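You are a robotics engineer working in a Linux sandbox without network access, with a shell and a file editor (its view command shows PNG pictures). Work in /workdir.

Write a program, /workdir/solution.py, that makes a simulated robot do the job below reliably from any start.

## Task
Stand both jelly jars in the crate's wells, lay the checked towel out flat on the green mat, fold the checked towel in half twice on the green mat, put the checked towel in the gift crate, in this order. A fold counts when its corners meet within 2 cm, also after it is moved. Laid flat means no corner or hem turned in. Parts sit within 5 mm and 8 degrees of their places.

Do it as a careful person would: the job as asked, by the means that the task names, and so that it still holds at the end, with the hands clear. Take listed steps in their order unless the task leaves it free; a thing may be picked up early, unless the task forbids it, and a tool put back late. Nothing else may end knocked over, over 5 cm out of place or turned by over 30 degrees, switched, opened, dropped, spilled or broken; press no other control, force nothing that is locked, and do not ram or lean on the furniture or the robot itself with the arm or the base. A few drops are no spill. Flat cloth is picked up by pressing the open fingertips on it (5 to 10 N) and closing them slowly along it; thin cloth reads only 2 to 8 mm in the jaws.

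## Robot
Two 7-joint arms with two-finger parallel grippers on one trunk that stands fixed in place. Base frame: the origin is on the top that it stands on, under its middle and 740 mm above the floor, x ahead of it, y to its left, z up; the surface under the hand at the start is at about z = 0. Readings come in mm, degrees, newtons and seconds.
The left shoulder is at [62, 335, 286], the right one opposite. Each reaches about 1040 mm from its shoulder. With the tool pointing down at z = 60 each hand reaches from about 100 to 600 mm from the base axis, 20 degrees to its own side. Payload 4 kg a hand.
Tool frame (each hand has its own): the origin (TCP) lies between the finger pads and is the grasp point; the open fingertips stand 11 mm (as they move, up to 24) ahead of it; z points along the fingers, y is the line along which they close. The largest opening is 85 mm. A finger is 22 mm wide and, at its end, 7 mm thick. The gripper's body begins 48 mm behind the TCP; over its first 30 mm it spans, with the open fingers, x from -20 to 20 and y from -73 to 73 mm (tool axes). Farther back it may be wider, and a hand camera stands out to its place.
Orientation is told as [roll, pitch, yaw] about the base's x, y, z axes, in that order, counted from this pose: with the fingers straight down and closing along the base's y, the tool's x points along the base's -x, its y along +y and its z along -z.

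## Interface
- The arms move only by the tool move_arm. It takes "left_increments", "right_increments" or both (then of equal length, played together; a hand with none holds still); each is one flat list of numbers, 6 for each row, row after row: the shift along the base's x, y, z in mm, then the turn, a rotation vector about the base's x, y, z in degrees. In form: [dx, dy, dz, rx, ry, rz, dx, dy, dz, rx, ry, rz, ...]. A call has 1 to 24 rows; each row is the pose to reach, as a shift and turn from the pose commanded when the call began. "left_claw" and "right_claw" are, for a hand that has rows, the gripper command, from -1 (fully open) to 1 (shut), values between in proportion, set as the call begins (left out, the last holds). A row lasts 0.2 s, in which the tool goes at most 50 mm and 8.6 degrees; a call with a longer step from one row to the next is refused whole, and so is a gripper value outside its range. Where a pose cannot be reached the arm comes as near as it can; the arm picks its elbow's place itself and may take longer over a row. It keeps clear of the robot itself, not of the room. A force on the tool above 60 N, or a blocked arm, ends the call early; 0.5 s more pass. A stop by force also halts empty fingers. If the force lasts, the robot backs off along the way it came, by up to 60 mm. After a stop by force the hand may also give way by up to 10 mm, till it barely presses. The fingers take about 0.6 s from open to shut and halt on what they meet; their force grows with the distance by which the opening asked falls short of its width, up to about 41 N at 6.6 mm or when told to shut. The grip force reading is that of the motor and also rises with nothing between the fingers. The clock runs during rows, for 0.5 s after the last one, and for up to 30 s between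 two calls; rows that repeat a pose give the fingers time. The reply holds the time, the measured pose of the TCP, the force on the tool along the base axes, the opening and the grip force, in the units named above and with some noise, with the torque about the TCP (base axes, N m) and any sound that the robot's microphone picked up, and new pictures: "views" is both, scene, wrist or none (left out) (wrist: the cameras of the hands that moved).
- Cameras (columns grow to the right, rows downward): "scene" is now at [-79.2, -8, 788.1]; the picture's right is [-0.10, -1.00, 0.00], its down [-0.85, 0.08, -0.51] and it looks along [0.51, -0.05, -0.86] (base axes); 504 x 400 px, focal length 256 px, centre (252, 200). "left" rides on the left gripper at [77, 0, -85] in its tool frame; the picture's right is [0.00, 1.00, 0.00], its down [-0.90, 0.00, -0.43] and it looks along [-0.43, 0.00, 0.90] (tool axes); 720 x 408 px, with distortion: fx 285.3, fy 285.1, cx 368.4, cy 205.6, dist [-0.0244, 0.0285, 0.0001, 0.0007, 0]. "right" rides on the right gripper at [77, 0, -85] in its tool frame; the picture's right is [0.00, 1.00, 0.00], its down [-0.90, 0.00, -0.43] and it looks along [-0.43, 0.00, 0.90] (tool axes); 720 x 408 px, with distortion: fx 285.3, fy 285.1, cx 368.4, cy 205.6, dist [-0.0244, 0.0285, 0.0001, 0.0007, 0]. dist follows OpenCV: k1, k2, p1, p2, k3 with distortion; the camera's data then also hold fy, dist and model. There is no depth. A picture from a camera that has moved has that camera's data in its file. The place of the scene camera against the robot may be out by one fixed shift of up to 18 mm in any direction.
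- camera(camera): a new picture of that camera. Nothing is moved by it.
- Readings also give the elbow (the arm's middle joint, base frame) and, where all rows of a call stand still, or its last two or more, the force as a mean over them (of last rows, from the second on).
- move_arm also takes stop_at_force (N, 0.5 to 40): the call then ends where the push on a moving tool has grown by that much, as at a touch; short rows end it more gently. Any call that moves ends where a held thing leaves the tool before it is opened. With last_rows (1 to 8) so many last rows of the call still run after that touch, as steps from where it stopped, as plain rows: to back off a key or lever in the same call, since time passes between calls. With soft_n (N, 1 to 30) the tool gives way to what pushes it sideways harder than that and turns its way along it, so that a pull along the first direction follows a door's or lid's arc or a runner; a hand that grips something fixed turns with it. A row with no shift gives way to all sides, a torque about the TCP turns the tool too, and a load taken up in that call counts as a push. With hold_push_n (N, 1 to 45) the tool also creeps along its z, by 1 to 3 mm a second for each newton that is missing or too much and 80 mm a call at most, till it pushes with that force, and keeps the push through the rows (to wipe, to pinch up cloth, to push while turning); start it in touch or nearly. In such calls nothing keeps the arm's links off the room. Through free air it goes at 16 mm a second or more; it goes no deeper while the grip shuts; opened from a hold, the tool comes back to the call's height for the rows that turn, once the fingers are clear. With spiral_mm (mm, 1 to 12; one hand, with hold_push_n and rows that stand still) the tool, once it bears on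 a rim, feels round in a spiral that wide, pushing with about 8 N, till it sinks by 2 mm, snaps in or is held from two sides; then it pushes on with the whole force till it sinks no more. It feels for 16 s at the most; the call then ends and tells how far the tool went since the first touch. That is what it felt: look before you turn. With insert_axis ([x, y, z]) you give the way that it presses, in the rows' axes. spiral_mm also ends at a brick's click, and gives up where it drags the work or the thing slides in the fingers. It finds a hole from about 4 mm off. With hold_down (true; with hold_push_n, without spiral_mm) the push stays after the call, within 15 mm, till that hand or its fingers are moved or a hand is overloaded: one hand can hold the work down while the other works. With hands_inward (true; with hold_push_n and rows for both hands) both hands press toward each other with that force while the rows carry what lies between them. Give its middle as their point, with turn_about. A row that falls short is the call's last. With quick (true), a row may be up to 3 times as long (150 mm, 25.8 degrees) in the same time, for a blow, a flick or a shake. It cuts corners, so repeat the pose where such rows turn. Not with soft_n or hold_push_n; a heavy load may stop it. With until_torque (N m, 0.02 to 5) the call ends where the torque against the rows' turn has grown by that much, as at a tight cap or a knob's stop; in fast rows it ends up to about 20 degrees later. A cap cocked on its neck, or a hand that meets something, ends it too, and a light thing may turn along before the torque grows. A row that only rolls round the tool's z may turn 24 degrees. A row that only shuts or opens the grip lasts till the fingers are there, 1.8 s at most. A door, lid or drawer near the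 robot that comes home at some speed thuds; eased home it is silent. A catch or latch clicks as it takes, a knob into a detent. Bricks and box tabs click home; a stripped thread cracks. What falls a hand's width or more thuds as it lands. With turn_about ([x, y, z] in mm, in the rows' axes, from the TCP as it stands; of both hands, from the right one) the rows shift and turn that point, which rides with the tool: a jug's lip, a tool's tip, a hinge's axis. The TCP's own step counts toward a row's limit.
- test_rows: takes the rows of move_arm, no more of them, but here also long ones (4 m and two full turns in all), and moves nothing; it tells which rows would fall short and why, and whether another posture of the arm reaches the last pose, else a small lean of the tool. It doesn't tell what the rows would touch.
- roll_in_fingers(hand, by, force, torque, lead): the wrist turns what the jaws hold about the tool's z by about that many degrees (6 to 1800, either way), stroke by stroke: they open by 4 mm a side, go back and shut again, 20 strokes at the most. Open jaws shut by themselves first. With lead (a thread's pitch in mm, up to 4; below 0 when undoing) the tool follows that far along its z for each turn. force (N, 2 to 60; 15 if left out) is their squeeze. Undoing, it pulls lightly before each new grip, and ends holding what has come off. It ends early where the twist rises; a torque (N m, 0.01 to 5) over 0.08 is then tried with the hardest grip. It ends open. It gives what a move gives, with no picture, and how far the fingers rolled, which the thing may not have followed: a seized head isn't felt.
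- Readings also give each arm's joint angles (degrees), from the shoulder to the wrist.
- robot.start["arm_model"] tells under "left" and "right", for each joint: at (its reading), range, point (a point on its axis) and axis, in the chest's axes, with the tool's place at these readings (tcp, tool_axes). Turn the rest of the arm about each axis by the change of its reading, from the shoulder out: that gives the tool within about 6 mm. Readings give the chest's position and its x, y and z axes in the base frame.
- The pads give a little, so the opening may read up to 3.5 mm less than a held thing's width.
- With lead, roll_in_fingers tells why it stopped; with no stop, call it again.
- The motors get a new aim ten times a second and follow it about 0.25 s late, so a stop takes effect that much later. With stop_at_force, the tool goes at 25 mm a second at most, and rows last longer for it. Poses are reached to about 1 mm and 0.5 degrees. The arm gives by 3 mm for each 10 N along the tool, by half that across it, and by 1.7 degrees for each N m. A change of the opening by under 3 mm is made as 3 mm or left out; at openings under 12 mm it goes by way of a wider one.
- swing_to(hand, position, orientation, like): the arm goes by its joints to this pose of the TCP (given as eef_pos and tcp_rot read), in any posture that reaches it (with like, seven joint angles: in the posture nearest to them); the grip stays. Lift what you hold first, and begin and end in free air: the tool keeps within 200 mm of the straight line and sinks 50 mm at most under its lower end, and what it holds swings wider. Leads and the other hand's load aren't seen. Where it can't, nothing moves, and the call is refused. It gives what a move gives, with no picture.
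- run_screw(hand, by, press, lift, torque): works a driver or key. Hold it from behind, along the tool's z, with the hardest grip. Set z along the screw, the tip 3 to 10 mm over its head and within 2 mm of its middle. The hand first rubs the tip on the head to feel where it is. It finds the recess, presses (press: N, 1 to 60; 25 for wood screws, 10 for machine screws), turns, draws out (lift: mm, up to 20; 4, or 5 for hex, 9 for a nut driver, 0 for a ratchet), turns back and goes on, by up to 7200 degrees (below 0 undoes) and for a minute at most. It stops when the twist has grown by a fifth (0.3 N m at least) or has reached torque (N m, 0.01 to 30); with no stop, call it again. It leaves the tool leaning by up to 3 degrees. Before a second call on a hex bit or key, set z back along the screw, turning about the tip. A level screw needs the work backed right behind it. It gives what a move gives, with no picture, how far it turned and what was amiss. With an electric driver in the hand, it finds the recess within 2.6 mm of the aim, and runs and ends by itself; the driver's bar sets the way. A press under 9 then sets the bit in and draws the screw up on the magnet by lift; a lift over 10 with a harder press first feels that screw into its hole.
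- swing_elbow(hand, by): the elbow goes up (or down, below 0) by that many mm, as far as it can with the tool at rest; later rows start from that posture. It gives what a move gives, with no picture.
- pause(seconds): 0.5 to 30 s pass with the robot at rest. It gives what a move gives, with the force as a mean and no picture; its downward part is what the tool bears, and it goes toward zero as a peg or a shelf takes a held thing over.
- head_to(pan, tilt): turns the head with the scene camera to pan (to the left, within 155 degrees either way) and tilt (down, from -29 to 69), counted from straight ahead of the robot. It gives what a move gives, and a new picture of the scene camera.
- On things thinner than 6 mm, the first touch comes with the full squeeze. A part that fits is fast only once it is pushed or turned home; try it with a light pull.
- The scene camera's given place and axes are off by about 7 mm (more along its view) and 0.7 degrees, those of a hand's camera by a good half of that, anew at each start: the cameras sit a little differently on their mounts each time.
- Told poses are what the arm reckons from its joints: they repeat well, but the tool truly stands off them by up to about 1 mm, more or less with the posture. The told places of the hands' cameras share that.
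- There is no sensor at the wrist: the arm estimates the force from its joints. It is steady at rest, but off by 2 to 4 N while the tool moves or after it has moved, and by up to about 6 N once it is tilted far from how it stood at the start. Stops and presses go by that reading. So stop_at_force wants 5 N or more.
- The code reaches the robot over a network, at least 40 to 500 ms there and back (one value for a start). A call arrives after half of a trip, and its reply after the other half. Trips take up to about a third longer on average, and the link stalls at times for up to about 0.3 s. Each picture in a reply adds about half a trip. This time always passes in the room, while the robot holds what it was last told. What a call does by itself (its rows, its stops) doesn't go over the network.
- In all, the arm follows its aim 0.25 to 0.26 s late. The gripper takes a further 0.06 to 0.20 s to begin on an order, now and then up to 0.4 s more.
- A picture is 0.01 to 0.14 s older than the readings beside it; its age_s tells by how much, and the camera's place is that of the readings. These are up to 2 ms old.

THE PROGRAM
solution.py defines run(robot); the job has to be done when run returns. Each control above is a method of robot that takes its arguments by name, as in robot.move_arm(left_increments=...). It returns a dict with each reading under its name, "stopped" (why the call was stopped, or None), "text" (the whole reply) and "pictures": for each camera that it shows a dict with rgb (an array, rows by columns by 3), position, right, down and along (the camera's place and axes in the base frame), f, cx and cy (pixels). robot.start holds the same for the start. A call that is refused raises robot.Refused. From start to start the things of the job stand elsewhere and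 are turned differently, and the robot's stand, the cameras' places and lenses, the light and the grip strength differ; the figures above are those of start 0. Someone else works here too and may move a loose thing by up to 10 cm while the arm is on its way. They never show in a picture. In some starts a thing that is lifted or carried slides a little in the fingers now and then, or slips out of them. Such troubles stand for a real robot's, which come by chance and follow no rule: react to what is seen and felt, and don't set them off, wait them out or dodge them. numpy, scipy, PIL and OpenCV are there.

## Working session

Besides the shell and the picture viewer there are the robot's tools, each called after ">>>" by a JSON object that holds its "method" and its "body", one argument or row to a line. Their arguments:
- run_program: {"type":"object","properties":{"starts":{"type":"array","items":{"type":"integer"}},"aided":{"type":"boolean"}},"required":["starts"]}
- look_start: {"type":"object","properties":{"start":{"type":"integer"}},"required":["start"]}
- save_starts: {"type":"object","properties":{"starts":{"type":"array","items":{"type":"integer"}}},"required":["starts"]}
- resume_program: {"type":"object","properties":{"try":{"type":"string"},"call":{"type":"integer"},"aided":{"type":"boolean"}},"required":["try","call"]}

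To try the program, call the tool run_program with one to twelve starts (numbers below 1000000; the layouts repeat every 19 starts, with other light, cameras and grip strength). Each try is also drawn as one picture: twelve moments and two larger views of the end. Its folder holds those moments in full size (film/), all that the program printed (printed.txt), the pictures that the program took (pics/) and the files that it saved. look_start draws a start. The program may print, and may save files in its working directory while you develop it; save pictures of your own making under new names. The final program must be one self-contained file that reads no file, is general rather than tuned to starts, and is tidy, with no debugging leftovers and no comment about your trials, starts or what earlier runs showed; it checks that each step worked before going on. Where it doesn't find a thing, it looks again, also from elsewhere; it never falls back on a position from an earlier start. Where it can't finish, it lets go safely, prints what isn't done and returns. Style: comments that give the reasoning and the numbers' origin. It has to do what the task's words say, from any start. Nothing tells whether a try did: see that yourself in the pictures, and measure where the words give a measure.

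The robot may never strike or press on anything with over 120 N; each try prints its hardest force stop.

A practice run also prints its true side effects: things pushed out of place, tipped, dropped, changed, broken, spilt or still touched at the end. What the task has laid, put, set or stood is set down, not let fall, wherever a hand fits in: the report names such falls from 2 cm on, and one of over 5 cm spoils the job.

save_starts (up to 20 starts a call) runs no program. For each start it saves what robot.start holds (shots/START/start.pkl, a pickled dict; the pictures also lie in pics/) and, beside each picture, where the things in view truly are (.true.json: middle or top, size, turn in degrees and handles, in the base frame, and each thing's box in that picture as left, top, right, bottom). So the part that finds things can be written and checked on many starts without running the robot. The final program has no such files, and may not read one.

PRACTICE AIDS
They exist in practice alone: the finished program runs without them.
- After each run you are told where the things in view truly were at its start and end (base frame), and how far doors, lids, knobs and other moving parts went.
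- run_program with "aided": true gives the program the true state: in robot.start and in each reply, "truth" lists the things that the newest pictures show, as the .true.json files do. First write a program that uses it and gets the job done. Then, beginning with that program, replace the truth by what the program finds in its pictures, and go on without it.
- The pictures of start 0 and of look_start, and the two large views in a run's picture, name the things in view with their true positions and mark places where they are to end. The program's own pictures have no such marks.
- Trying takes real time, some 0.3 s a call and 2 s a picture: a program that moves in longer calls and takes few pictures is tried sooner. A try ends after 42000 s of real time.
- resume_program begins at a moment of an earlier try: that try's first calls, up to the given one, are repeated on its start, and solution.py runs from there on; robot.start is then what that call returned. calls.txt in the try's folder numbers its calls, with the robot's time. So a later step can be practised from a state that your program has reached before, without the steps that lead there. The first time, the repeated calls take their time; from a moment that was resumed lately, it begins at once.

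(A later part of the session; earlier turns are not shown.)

View /workdir/view/a.png

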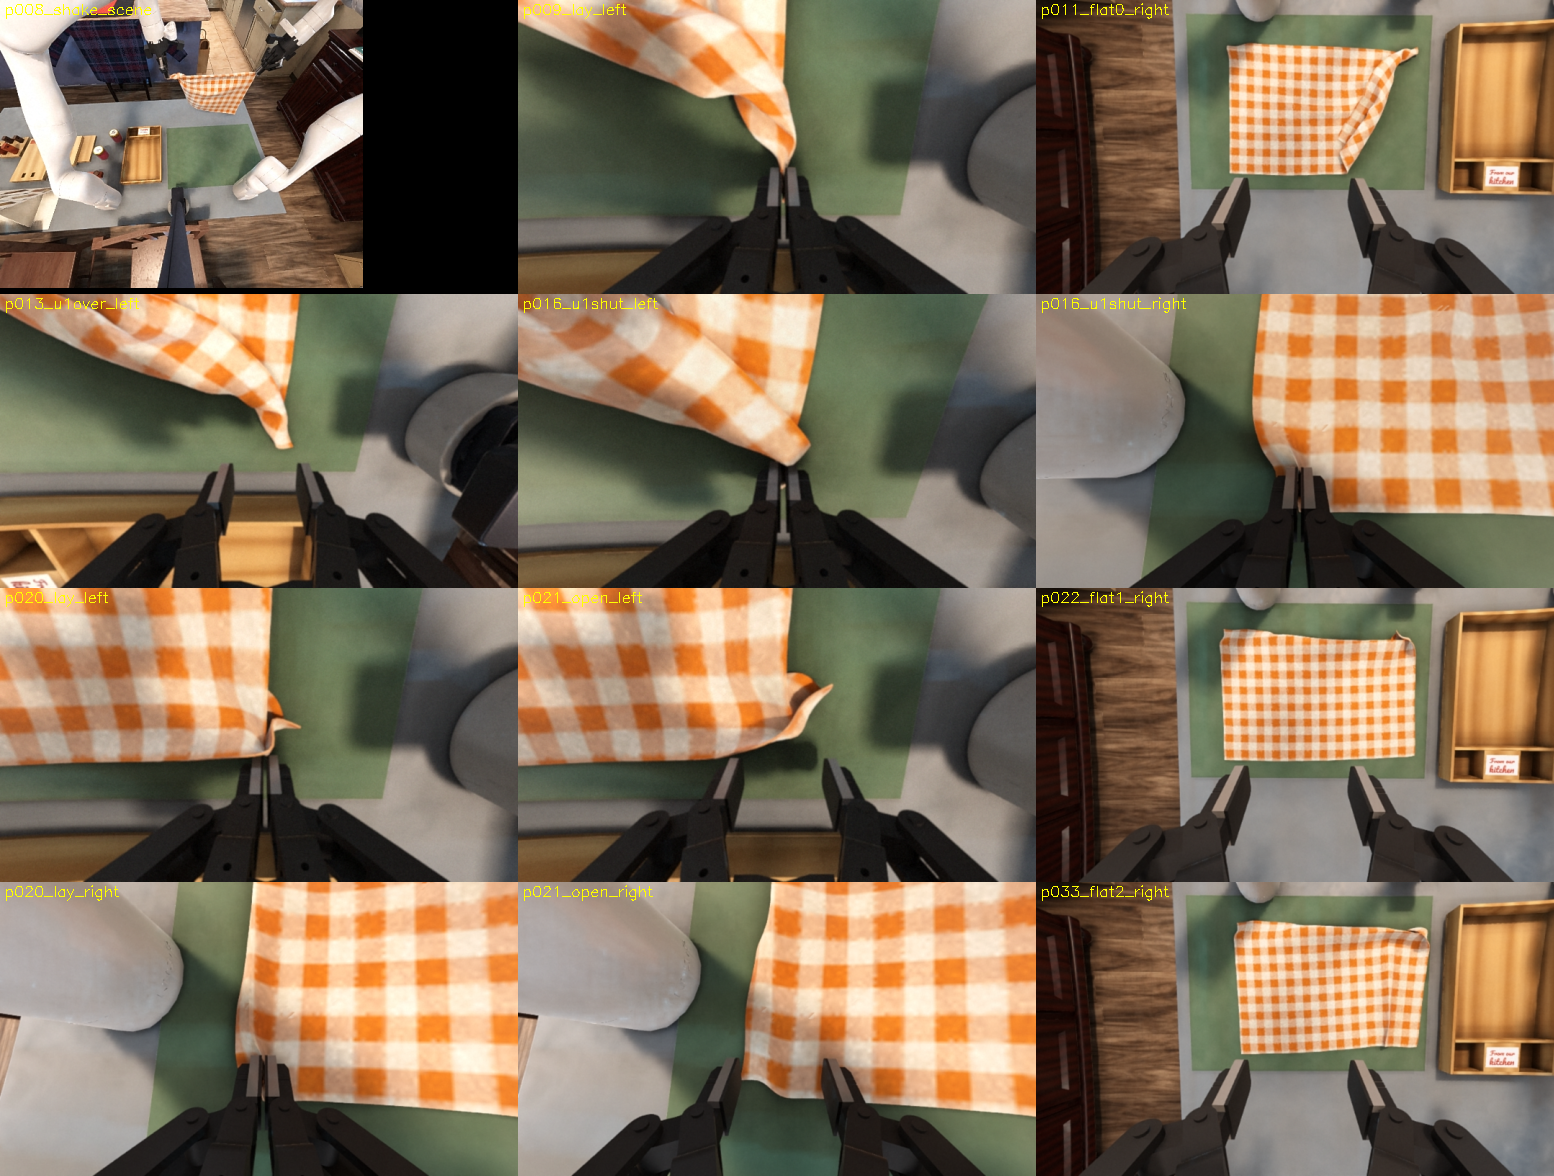

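```bash
cd /workdir && ls && ls dev runs && cat dev/ylib.py && cat dev/e4.py
```

```text
dev
pics
runs
shots
solution.py
start0
view
dev:
e1.py
e2.py
e3.py
e4.py
kin.py
lg.py
m4.py
mock.py
mont.py
ov.py
ov2.py
xlib.py
ylib.py

runs:
002_start0
003_start0
003_start7
004_start1
004_start14
004_start16
004_start2
004_start6
004_start8
005_start0
005_start1
005_start10
005_start11
005_start14
005_start15
005_start3
005_start4
005_start5
005_start6
005_start7
005_start9
import numpy as np, time, pickle, json
from scipy.spatial.transform import Rotation as Rot
R0=np.diag([-1.,1,-1]); TIP=26.
HANDS=('left','right'); SH={'left':np.array([62.,335,286]),'right':np.array([62.,-335,286])}
LOG=open('log.txt','w')
def log(*a):
    print(*a,file=LOG,flush=True)
np.set_printoptions(precision=1,suppress=True,linewidth=200)
def unit(v): v=np.array(v,float); return v/np.linalg.norm(v)
def dirv(a): return np.array([np.cos(np.radians(a)),np.sin(np.radians(a))])
def ang(v): return np.degrees(np.arctan2(v[1],v[0]))
def P(xy,z,yaw,lean=(0,0)): return np.array([xy[0],xy[1],z,yaw,lean[0],lean[1]],float)
def frame(q):
    R=(Rot.from_rotvec([-q[5],q[4],0],degrees=True)*Rot.from_euler('z',q[3],degrees=True)).as_matrix()@R0
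    return q[:3]-TIP*R[:,2],R
def eye(pos,yaw,pitch):
    q=P([0,0],0,yaw,pitch*dirv(yaw)); p,R=frame(q); q[:3]+=np.array(pos)-(p+R@[77,0,-85]); return q
def claw_for(w): return float(np.clip(1-2*w/85,-1,1))
class B:
    def __init__(s,robot):
        s.r=robot; s.st=robot.start; s.n=0; s.truth={}; s.note(robot.start)
    def note(s,st):
        for t in st.get('truth',[]): s.truth[t['name']+('_top' if t['name']=='gift crate' and 'top' in t else '')]=t
    def tcp(s,h): return np.array(s.st[h+'_eef_pos'],float), Rot.from_euler('xyz',s.st[h+'_tcp_rot'],degrees=True).as_matrix()@R0
    def pose(s,h):
        p,R=s.tcp(h); u=-R[:,2]; t=np.degrees(np.arccos(np.clip(u[2],-1,1))); l=t*u[:2]/max(1e-9,np.hypot(*u[:2]))
        Y=Rot.from_rotvec([l[1],-l[0],0],degrees=True).as_matrix()@R@R0
        mid=130 if h=='left' else -130
        return P(p+TIP*R[:,2],(p+TIP*R[:,2])[2],(ang(Y[:,0])-mid+180)%360-180+mid,l)
    def upd(s,st,tag=''):
        s.st=st; s.n+=1; s.note(st)
        log(s.n,tag,'t',st['time'],(st['stopped'] or '')[:90],*[f"{h[0]}:{s.pose(h)} F{st[h+'_contact_force']} w{st[h+'_grip_width']}" for h in HANDS], 'wall',round(time.time()%100000))
        if st.get('pictures'):
            t=s.truth['checked towel']; log('     towel',np.array(t['own_corners']).astype(int).tolist(),t['lies_open'],'top',t['top_z'],{k:v for k,v in t.items() if k not in('name','own_corners','lies_open','top_z','centre','corners')}, 'outline',np.array(t['corners']).astype(int).tolist())
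            for c,p in st['pictures'].items():
                import cv2
                cv2.imwrite(f'p{s.n:03d}_{tag}_{c}.png',p['rgb'][...,::-1])
                json.dump({'cam':{k:np.array(v).tolist() for k,v in p.items() if k!='rgb'},'truth':st.get('truth')},open(f'p{s.n:03d}_{tag}_{c}.json','w'))
        return st
    def corners(s): return np.array(s.truth['checked towel']['own_corners'],float)
    def move(s,paths,step=45,turn=7.5,w={},tag='',hold=0,views=None,**kw):
        paths={h:np.vstack([s.pose(h)]+[np.array(q) for q in way]) for h,way in paths.items()}
        L=max(len(v) for v in paths.values())
        paths={h:np.vstack([v]+[v[-1]]*(L-len(v))) for h,v in paths.items()}
        rows={h:[] for h in paths}
        for i in range(L-1):
            n=1
            for v in paths.values():
                d=v[i+1]-v[i]; a=np.hypot(d[3],np.hypot(d[4],d[5]))
                n=max(n,int(np.ceil((np.linalg.norm(d[:3])+TIP*np.radians(np.hypot(d[4],d[5])))/step)),int(np.ceil(a/turn)))
            for h,v in paths.items(): rows[h]+=[frame(v[i]+(v[i+1]-v[i])*k/n) for k in range(1,n+1)]
        for h in rows: rows[h]+=[frame(paths[h][-1])]*hold
        N=len(rows[h]); base={h:s.tcp(h) for h in paths}
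        for a in range(0,N,24):
            args=dict(kw)
            if views and a+24>=N: args['views']=views
            for h in paths:
                p0,Ra=base[h]
                args[h+'_increments']=[round(float(v),3) for p,R in rows[h][a:a+24] for v in np.r_[p-p0,Rot.from_matrix(R@Ra.T).as_rotvec(degrees=True)]]
                if h in w: args[h+'_claw']=claw_for(w[h])
                base[h]=rows[h][min(a+24,N)-1]
            s.upd(s.r.move_arm(**args),tag)
            if s.st['stopped']: break
        for h in paths:
            e=s.pose(h)-paths[h][-1]
            if not s.st['stopped'] and 'hold_push_n' not in kw and np.abs(e).max()>5: log('   SHORT',h,e,s.st['text'].split('\n')[-1][:200])
        return s.st
    def stay(s,hands,n=1,**kw): return s.move({h:[] for h in hands},hold=n,**kw)
    def cam(s,c,tag='cam'): return s.upd(s.r.camera(camera=c),tag)['pictures'][c]
def at(q,z=None,d=(0,0),dl=(0,0),dz=0):
    q=q.copy(); q[:2]+=d; q[4:]+=dl; q[2]+=dz
    if z is not None: q[2]=z
    return q
def reach_lean(h,xy,yaw,pref=0):
    best=None
    for t in range(-45,46):
        q=P(xy,2,yaw,t*dirv(yaw)); p,R=frame(q); r=np.linalg.norm(p-310*R[:,2]-SH[h])
        c=abs(t-pref)+5*max(0,272-r)+5*max(0,r-712)
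        if best is None or c<best[0]: best=(c,q)
    return best[1]
def yaw_near(h,d,mid):
    return (ang(d)-90-mid+90)%180-90+mid
def pinch(b,Q,w,tag,z=3,push=7):
    b.move({h:[at(q,70)] for h,q in Q.items()},w={h:w for h in Q},views='wrist',tag=tag+'over')
    b.move({h:[at(q,z+6+11*np.sin(np.radians(np.hypot(*q[4:]))))] for h,q in Q.items()},tag=tag+'down',step=35)
    b.stay(Q,5,hold_push_n=push,tag=tag+'press')
    b.stay(Q,3,w={h:0 for h in Q},hold_push_n=push,views='wrist',tag=tag+'shut')
STARTS={(569,264):0,(537,324):1,(558,366):2,(414,348):3,(558,291):4,(276,435):5,(602,305):6,(473,343):7,(602,107):8,(477,364):9,(503,331):10,(503,233):11,(502,411):12,(398,402):13,(352,363):14,(379,381):15,(236,285):16,(469,362):16,(262,369):17,(502,362):18}
def which(robot):
    for t in robot.start['truth']:
        if 'jar' in t['name'] and tuple(int(v) for v in t['centre'][:2]) in STARTS: return STARTS[tuple(int(v) for v in t['centre'][:2])]
def look(b,M,tag,park=True):
    up={h:[at(b.pose(h),110)] for h in HANDS}
    up['right'].append(eye([M[0]+70,M[1]-20,470],0,22)); up['left'].append(P([M[0]+120,M[1]+330],260,60))
    b.move(up,views='both',tag=tag,w={'left':60,'right':60})
def corner_pose(h,C,e,n,var,mid):
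    e,n=unit(e),unit(n)
    a,c,w,d={0:(16,8,44,n),1:(16,14,70,n),2:(16,28,40,n),3:(12,12,56,e+n),4:(17,17,56,e-n),5:(16,16,50,n)}[var]
    q=reach_lean(h,C[:2]+a*e+c*n,yaw_near(h,d,mid))
    return q,w
def run(robot):
    b=B(robot); k=which(robot); var=[0,1,3,9,14,5,10,15,4,7,11,6].index(k)%6; log('start',k,'var',var)
    M=np.array(b.truth['green mat']['top'][:2]); K=np.array(b.truth['gift crate_top']['top'][:2])
    for it in range(3):
        c=b.corners(); m=np.array(b.truth['checked towel']['centre'])
        if it==0:
            Q={}
            for h,C in (('left',c[2]),('right',c[1])):
                u=unit((m-C)[:2]); Q[h]=reach_lean(h,C[:2]+14*u,yaw_near(h,[-u[1],u[0]],90 if h=='left' else -90),0)
            Q['left']=reach_lean('left',Q['left'][:2],120,15); Q['right']=reach_lean('right',Q['right'][:2],-80,15)
            b.move({'left':[at(Q['left'],250,d=(-60,120))],'right':[at(Q['right'],250,d=(0,-40))]},tag='near')
            pinch(b,Q,44,'u0')
        else:
            e=unit((c[1]-c[2])[:2]); n=np.array([-e[1],e[0]]); Q={}
            for h,C,s in (('left',c[2],1),('right',c[1],-1)): Q[h],w=corner_pose(h,C,s*e,n,var,90*s)
            b.move({h:[at(q,200)] for h,q in Q.items()},tag='near')
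            pinch(b,Q,w,f'u{it}')
        yc=M[1]+30; yw={h:(Q[h][3] if it else 90*(1 if h=='left' else -1)) for h in HANDS}
        def pair(x,z,half,lr=(0,-30),ll=(0,10)): return {'left':P([x,yc+half],z,yw['left'],ll),'right':P([x,yc-half],z,yw['right'],lr)}
        A=pair(M[0]+220,350,165)
        b.move({h:[at(Q[h],120),A[h]] for h in HANDS},tag='lift',views='scene')
        b.move({h:[q] for h,q in pair(M[0]+220,350,235).items()},stop_at_force=5,step=10,tag='stretch',views='scene')
        half=(b.pose('left')[1]-b.pose('right')[1])/2-3
        b.move({h:[pair(M[0]+220+dx,350+dz,half)[h] for dx,dz in ((-50,20),(30,-20),(-50,20),(30,-20),(0,0))] for h in HANDS},step=140,turn=20,quick=True,hold=3,tag='shake',views='scene')
        lr=(12,-33)
        b.move({h:[pair(x,z,half,l)[h] for x,z,l in ((M[0]+230,290,(0,-30)),(M[0]+20,90,(0,-33)),(M[0]-105,14,lr))] for h in HANDS},step=35,tag='lay',views='both')
        b.stay(HANDS,2,w={'left':50,'right':50},tag='open',views='wrist')
        look(b,M,f'flat{it}')
        t=b.truth['checked towel']; print('lay',it,t['lies_open'],b.corners().astype(int).tolist())
        if t['lies_open']>0.93: break
    else: return
    # fold 1
    c=b.corners(); n=unit((c[0]+c[3]-c[1]-c[2])[:2]); e=unit((c[1]-c[2])[:2]); Q={}; G={}
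    for h,C,T,s in (('left',c[2],c[3],1),('right',c[1],c[0],-1)):
        Q[h],w=corner_pose(h,C,s*e,n,var,90*s); G[h]=T[:2]+((Q[h][:2]-C[:2])@e)*e-14*n
    b.move({h:[at(q,200)] for h,q in Q.items()},tag='near')
    pinch(b,Q,w,'f1')
    def arc(h,f,z,l): q=at(Q[h],z,dl=l*n); q[:2]+=(G[h]-Q[h][:2])*f; return q
    b.move({h:[arc(h,.08,45,0),arc(h,.4,125,8)] for h in HANDS},step=30,tag='f1mid',views='both')
    b.move({h:[arc(h,.6,115,15),arc(h,.92,40,25),arc(h,1,18,25)] for h in HANDS},step=30,tag='f1end',views='wrist')
    b.stay(HANDS,2,w={'left':30,'right':30},tag='f1open',views='wrist')
    b.move({h:[at(b.pose(h),d=25*n,dz=15)] for h in HANDS},step=20,tag='f1back')
    look(b,M,'fold1')
    c=b.corners(); print('fold1',c.astype(int).tolist(),np.linalg.norm(c[2]-c[3]).round(),np.linalg.norm(c[1]-c[0]).round())
    # fold 2, one hand, right end to the left
    A=(c[0]+c[1])[:2]/2; Bq=(c[2]+c[3])[:2]/2; n=unit(Bq-A); e=np.array([-n[1],n[0]])
    a,cc,w={0:(65,8,44),1:(65,14,70),2:(65,28,40),3:(45,12,56),4:(55,20,80),5:(55,16,50)}[var]
    q=reach_lean('right',A+a*e+cc*n,yaw_near('right',n,-180)); G=Bq+a*e-14*n; Q={'right':q}; G={'right':G}
    b.move({'right':[at(q,200)],'left':[P([M[0]+120,M[1]+520],260,60)]},tag='near')
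    pinch(b,Q,w,'f2',z=5); h='right'
    b.move({h:[arc(h,.06,45,0),arc(h,.43,195,8)]},step=30,tag='f2mid',views='both')
    b.move({h:[arc(h,.57,185,12),arc(h,.94,45,25),arc(h,1,22,25)]},step=30,tag='f2end',views='both')
    b.stay([h],2,w={h:30},tag='f2open',views='wrist')
    b.move({h:[at(b.pose(h),d=25*n,dz=20)]},step=20,tag='f2back')
    look(b,M,'fold2')
    c=b.corners(); print('fold2',c.astype(int).tolist(),np.linalg.norm(c[:,None]-c,axis=2).max().round())
```

```bash
cd /workdir && cat dev/kin.py dev/mock.py dev/mont.py dev/lg.py && ls runs/005_start0 runs/005_start3 && cat shots/0/pics/*scene*.true.json | head -150
```

```text
import pickle, numpy as np
from scipy.spatial.transform import Rotation as Rot
s=pickle.load(open('/workdir/shots/0/start.pkl','rb')); AM=s['arm_model']; CH=np.array([0,0,285.7])
def fk(h,q):
    m=AM[h]; R=np.eye(3); t=np.zeros(3); pts=[]; axs=[]
    for p,a,q0,qi in zip(m['point'],m['axis'],m['at'],q):
        p=np.array(p)+CH; a=np.array(a)/np.linalg.norm(a)
        pts.append(R@p+t); axs.append(R@a)
        Q=Rot.from_rotvec(a*np.radians(qi-q0)).as_matrix()
        t=R@(p-Q@p)+t; R=R@Q
    return R@(np.array(m['tcp'])+CH)+t, R@np.array(m['tool_axes']).T, np.array(pts), np.array(axs)
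def ik(h,p,R,q,it=60):
    q=np.array(q,float); lo,hi=np.array(AM[h]['range']).T
    for _ in range(it):
        P,Q,pts,axs=fk(h,q)
        e=np.r_[p-P,200*Rot.from_matrix(R@Q.T).as_rotvec()]
        if np.linalg.norm(e)<0.3: break
        J=np.vstack([np.cross(axs,P-pts).T,200*axs.T])
        free=np.ones(7,bool)
        for k in range(3):
            Jf=J*free
            dq=Jf.T@np.linalg.solve(Jf@Jf.T+25*np.eye(6),e)
            bad=((q>=hi-1e-6)&(dq>0))|((q<=lo+1e-6)&(dq<0))
            if not bad.any(): break
            free&=~bad
        dq=np.degrees(dq); dq*=min(1,10/max(1e-9,np.abs(dq).max()))
        q=np.clip(q+dq,lo,hi)
    return q,np.linalg.norm(e)
if __name__=='__main__':
    for h,q in(('left',[6.2,18.3,-18.6,87.0,-4.6,98.6,155.1]),('right',[-78.4,17.8,-136.7,78.0,48.3,85.2,132.4]),('right',[-25.3,64.5,-67.2,106.7,69.5,62.6,168.7])):
        P,Q,pts,_=fk(h,q); print(P.round(1),pts.round(0).tolist(), np.linalg.norm(np.diff(pts,axis=0),axis=1).round(0))
import sys, pickle, json, numpy as np, os, importlib.util, tempfile
from scipy.spatial.transform import Rotation as Rot
sys.path.insert(0,'/workdir/dev'); import kin
R0=np.diag([-1.,1,-1])
class Refused(Exception): pass
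class Mock:
    Refused=Refused
    def __init__(s,k,truth=True):
        s.start=pickle.load(open(f'/workdir/shots/{k}/start.pkl','rb'))
        if truth: s.start['truth']=json.load(open(f'/workdir/shots/{k}/pics/000_scene.true.json'))['things']
        s.st=dict(s.start); s.q={h:np.array(s.start[h+'_joint angles']) for h in('left','right')}; s.n=0; s.hook=None
    def move_arm(s,**k):
        st=dict(s.st); st['pictures']={}; s.n+=1; m=3 if k.get('quick') else 1
        for h in('left','right'):
            if h+'_increments' not in k: continue
            rows=np.array(k[h+'_increments']).reshape(-1,6); assert 1<=len(rows)<=24
            p0=np.array(st[h+'_eef_pos']); Ra=Rot.from_euler('xyz',st[h+'_tcp_rot'],degrees=True); last=np.zeros(6); worst=0
            for r in rows:
                assert np.linalg.norm(r[:3]-last[:3])<=50*m,(s.n,r,last)
                assert np.degrees((Rot.from_rotvec(r[3:],degrees=True)*Rot.from_rotvec(last[3:],degrees=True).inv()).magnitude())<=8.6*m,(s.n,r,last)
                last=r; R=Rot.from_rotvec(r[3:],degrees=True)*Ra
                s.q[h],e=kin.ik(h,p0+r[:3],R.as_matrix()@R0,s.q[h],25); worst=max(worst,e)
            if worst>3: print('   IK call',s.n,h,'err',round(worst),s.q[h].round(),(p0+r[:3]).round())
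            st[h+'_eef_pos']=(p0+r[:3]).tolist(); st[h+'_tcp_rot']=R.as_euler('xyz',degrees=True).tolist()
            if h+'_claw' in k: st[h+'_grip_width']=max(2,(1-k[h+'_claw'])*42.5)
        st['time']=round(st['time']+0.2*len(rows)+0.7,1)
        if s.hook: s.hook(s,st,k)
        s.st=st; return st
def load():
    os.chdir(tempfile.mkdtemp()); sp=importlib.util.spec_from_file_location('sol','/workdir/solution.py'); m=importlib.util.module_from_spec(sp); sp.loader.exec_module(m); return m
import sys, cv2, numpy as np
# usage: mont.py out cols scale files...
out,cols,sc=sys.argv[1],int(sys.argv[2]),float(sys.argv[3])
ims=[]
for f in sys.argv[4:]:
    im=cv2.imread(f); im=cv2.resize(im,None,fx=sc,fy=sc,interpolation=cv2.INTER_AREA if sc<1 else cv2.INTER_CUBIC)
    cv2.putText(im,f.split('/')[-1][:-4],(4,14),0,0.5,(0,255,255),1); ims.append(im)
H=max(i.shape[0] for i in ims); W=max(i.shape[1] for i in ims)
ims=[cv2.copyMakeBorder(i,0,H-i.shape[0],0,W-i.shape[1],0) for i in ims]
while len(ims)%cols: ims.append(np.zeros_like(ims[0]))
cv2.imwrite(out,np.vstack([np.hstack(ims[j:j+cols]) for j in range(0,len(ims),cols)]))
import sys,re
# compact log view: lg.py run pattern
for run in sys.argv[2:]:
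    print('==',run)
    L=open(f'/workdir/runs/{run}/log.txt').read().split('\n')
    for l in L:
        if re.search(sys.argv[1],l):
            l=re.sub(r' wall \d+','',l); l=re.sub(r'outline.*','',l); l=re.sub(r'\s+',' ',l); l=re.sub(r'(\d)\.\d? ',r'\1 ',l); l=l.replace('[ ','[').replace(', ',',')
            print(l[:260])
runs/005_start0:
calls.txt
film
film.png
log.txt
p002_u0over_left.json
p002_u0over_left.png
p002_u0over_right.json
p002_u0over_right.png
p005_u0shut_left.json
p005_u0shut_left.png
p005_u0shut_right.json
p005_u0shut_right.png
p006_lift_scene.json
p006_lift_scene.png
p007_stretch_scene.json
p007_stretch_scene.png
p008_shake_scene.json
p008_shake_scene.png
p009_lay_left.json
p009_lay_left.png
p009_lay_right.json
p009_lay_right.png
p009_lay_scene.json
p009_lay_scene.png
p010_open_left.json
p010_open_left.png
p010_open_right.json
p010_open_right.png
p011_flat0_left.json
p011_flat0_left.png
p011_flat0_right.json
p011_flat0_right.png
p011_flat0_scene.json
p011_flat0_scene.png
p013_u1over_left.json
p013_u1over_left.png
p013_u1over_right.json
p013_u1over_right.png
p016_u1shut_left.json
p016_u1shut_left.png
p016_u1shut_right.json
p016_u1shut_right.png
p017_lift_scene.json
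p017_lift_scene.png
p018_stretch_scene.json
p018_stretch_scene.png
p019_shake_scene.json
p019_shake_scene.png
p020_lay_left.json
p020_lay_left.png
p020_lay_right.json
p020_lay_right.png
p020_lay_scene.json
p020_lay_scene.png
p021_open_left.json
p021_open_left.png
p021_open_right.json
p021_open_right.png
p022_flat1_left.json
p022_flat1_left.png
p022_flat1_right.json
p022_flat1_right.png
p022_flat1_scene.json
p022_flat1_scene.png
p025_u2over_left.json
p025_u2over_left.png
p025_u2over_right.json
p025_u2over_right.png
p028_u2shut_left.json
p028_u2shut_left.png
p028_u2shut_right.json
p028_u2shut_right.png
p029_lift_scene.json
p029_lift_scene.png
p030_stretch_scene.json
p030_stretch_scene.png
p031_shake_scene.json
p031_shake_scene.png
p032_lay_left.json
p032_lay_left.png
p032_lay_right.json
p032_lay_right.png
p032_lay_scene.json
p032_lay_scene.png
p033_open_left.json
p033_open_left.png
p033_open_right.json
p033_open_right.png
p035_flat2_left.json
p035_flat2_left.png
p035_flat2_right.json
p035_flat2_right.png
p035_flat2_scene.json
p035_flat2_scene.png
pics
printed.txt
solution.py

runs/005_start3:
calls.txt
film
film.png
log.txt
p002_u0over_left.json
p002_u0over_left.png
p002_u0over_right.json
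p002_u0over_right.png
p005_u0shut_left.json
p005_u0shut_left.png
p005_u0shut_right.json
p005_u0shut_right.png
p006_lift_scene.json
p006_lift_scene.png
p007_stretch_scene.json
p007_stretch_scene.png
p008_shake_scene.json
p008_shake_scene.png
p009_lay_left.json
p009_lay_left.png
p009_lay_right.json
p009_lay_right.png
p009_lay_scene.json
p009_lay_scene.png
p010_open_left.json
p010_open_left.png
p010_open_right.json
p010_open_right.png
p011_flat0_left.json
p011_flat0_left.png
p011_flat0_right.json
p011_flat0_right.png
p011_flat0_scene.json
p011_flat0_scene.png
p013_u1over_left.json
p013_u1over_left.png
p013_u1over_right.json
p013_u1over_right.png
p016_u1shut_left.json
p016_u1shut_left.png
p016_u1shut_right.json
p016_u1shut_right.png
p017_lift_scene.json
p017_lift_scene.png
p018_stretch_scene.json
p018_stretch_scene.png
p019_shake_scene.json
p019_shake_scene.png
p020_lay_left.json
p020_lay_left.png
p020_lay_right.json
p020_lay_right.png
p020_lay_scene.json
p020_lay_scene.png
p021_open_left.json
p021_open_left.png
p021_open_right.json
p021_open_right.png
p022_flat1_left.json
p022_flat1_left.png
p022_flat1_right.json
p022_flat1_right.png
p022_flat1_scene.json
p022_flat1_scene.png
p024_u2over_left.json
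p024_u2over_left.png
p024_u2over_right.json
p024_u2over_right.png
p027_u2shut_left.json
p027_u2shut_left.png
p027_u2shut_right.json
p027_u2shut_right.png
p028_lift_scene.json
p028_lift_scene.png
p029_stretch_scene.json
p029_stretch_scene.png
p030_shake_scene.json
p030_shake_scene.png
p031_lay_left.json
p031_lay_left.png
p031_lay_right.json
p031_lay_right.png
p031_lay_scene.json
p031_lay_scene.png
p032_open_left.json
p032_open_left.png
p032_open_right.json
p032_open_right.png
p033_flat2_left.json
p033_flat2_left.png
p033_flat2_right.json
p033_flat2_right.png
p033_flat2_scene.json
p033_flat2_scene.png
pics
printed.txt
solution.py
{"time_s": 0.0, "things": [{"name": "cactus jelly jar", "centre": [569.0, 264.0, 41.0], "size": [56.0, 56.0, 82.0], "yaw": -40.0, "tilt": 0, "foot_top_z": [0.0, 82.0], "box": [155, 151, 175, 174]}, {"name": "cactus jelly jar", "centre": [441.0, 357.0, 41.0], "size": [56.0, 56.0, 82.0], "yaw": 64.0, "tilt": 0, "foot_top_z": [0.0, 82.0], "box": [124, 181, 147, 204]}, {"name": "checked towel", "centre": [578.0, -309.0, 25.0], "corners": [[656.0, -263.0, 33.0], [488.0, -209.0, 1.0], [458.0, -281.0, 19.0], [684.0, -408.0, 25.0]], "top_z": 73.0, "own_corners": [[684.0, -408.0, 25.0], [593.0, -399.0, 1.0], [488.0, -209.0, 1.0], [617.0, -369.0, 46.0]], "lies_open": 0.19, "box": [290, 133, 332, 180]}, {"name": "green mat", "top": [285.0, -220.0, 2.0], "size": [530.0, 380.0], "yaw": 90.0}, {"name": "gift crate", "top": [269.0, 185.0, 5.0], "size": [196.0, 267.0], "yaw": 90.0}, {"name": "gift crate", "centre": [303.0, 185.0, 20.0], "size": [208.0, 347.0, 40.0], "yaw": 90.0, "tilt": 0, "foot_top_z": [0.0, 40.0], "box": [146, 179, 219, 284]}]}
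```

```bash
cd /workdir && python dev/mont.py view/a.png 3 0.8 $(for k in 0 1 3 4 5 6 7 9 10 11 14 15; do ls runs/005_start$k/*flat0_right.png; done) && python dev/mont.py view/b.png 3 0.8 $(for k in 0 1 3 4 5 6 7 9 10 11 14 15; do ls runs/005_start$k/*u0over_right.png; done)
```

```text
(no output)
```

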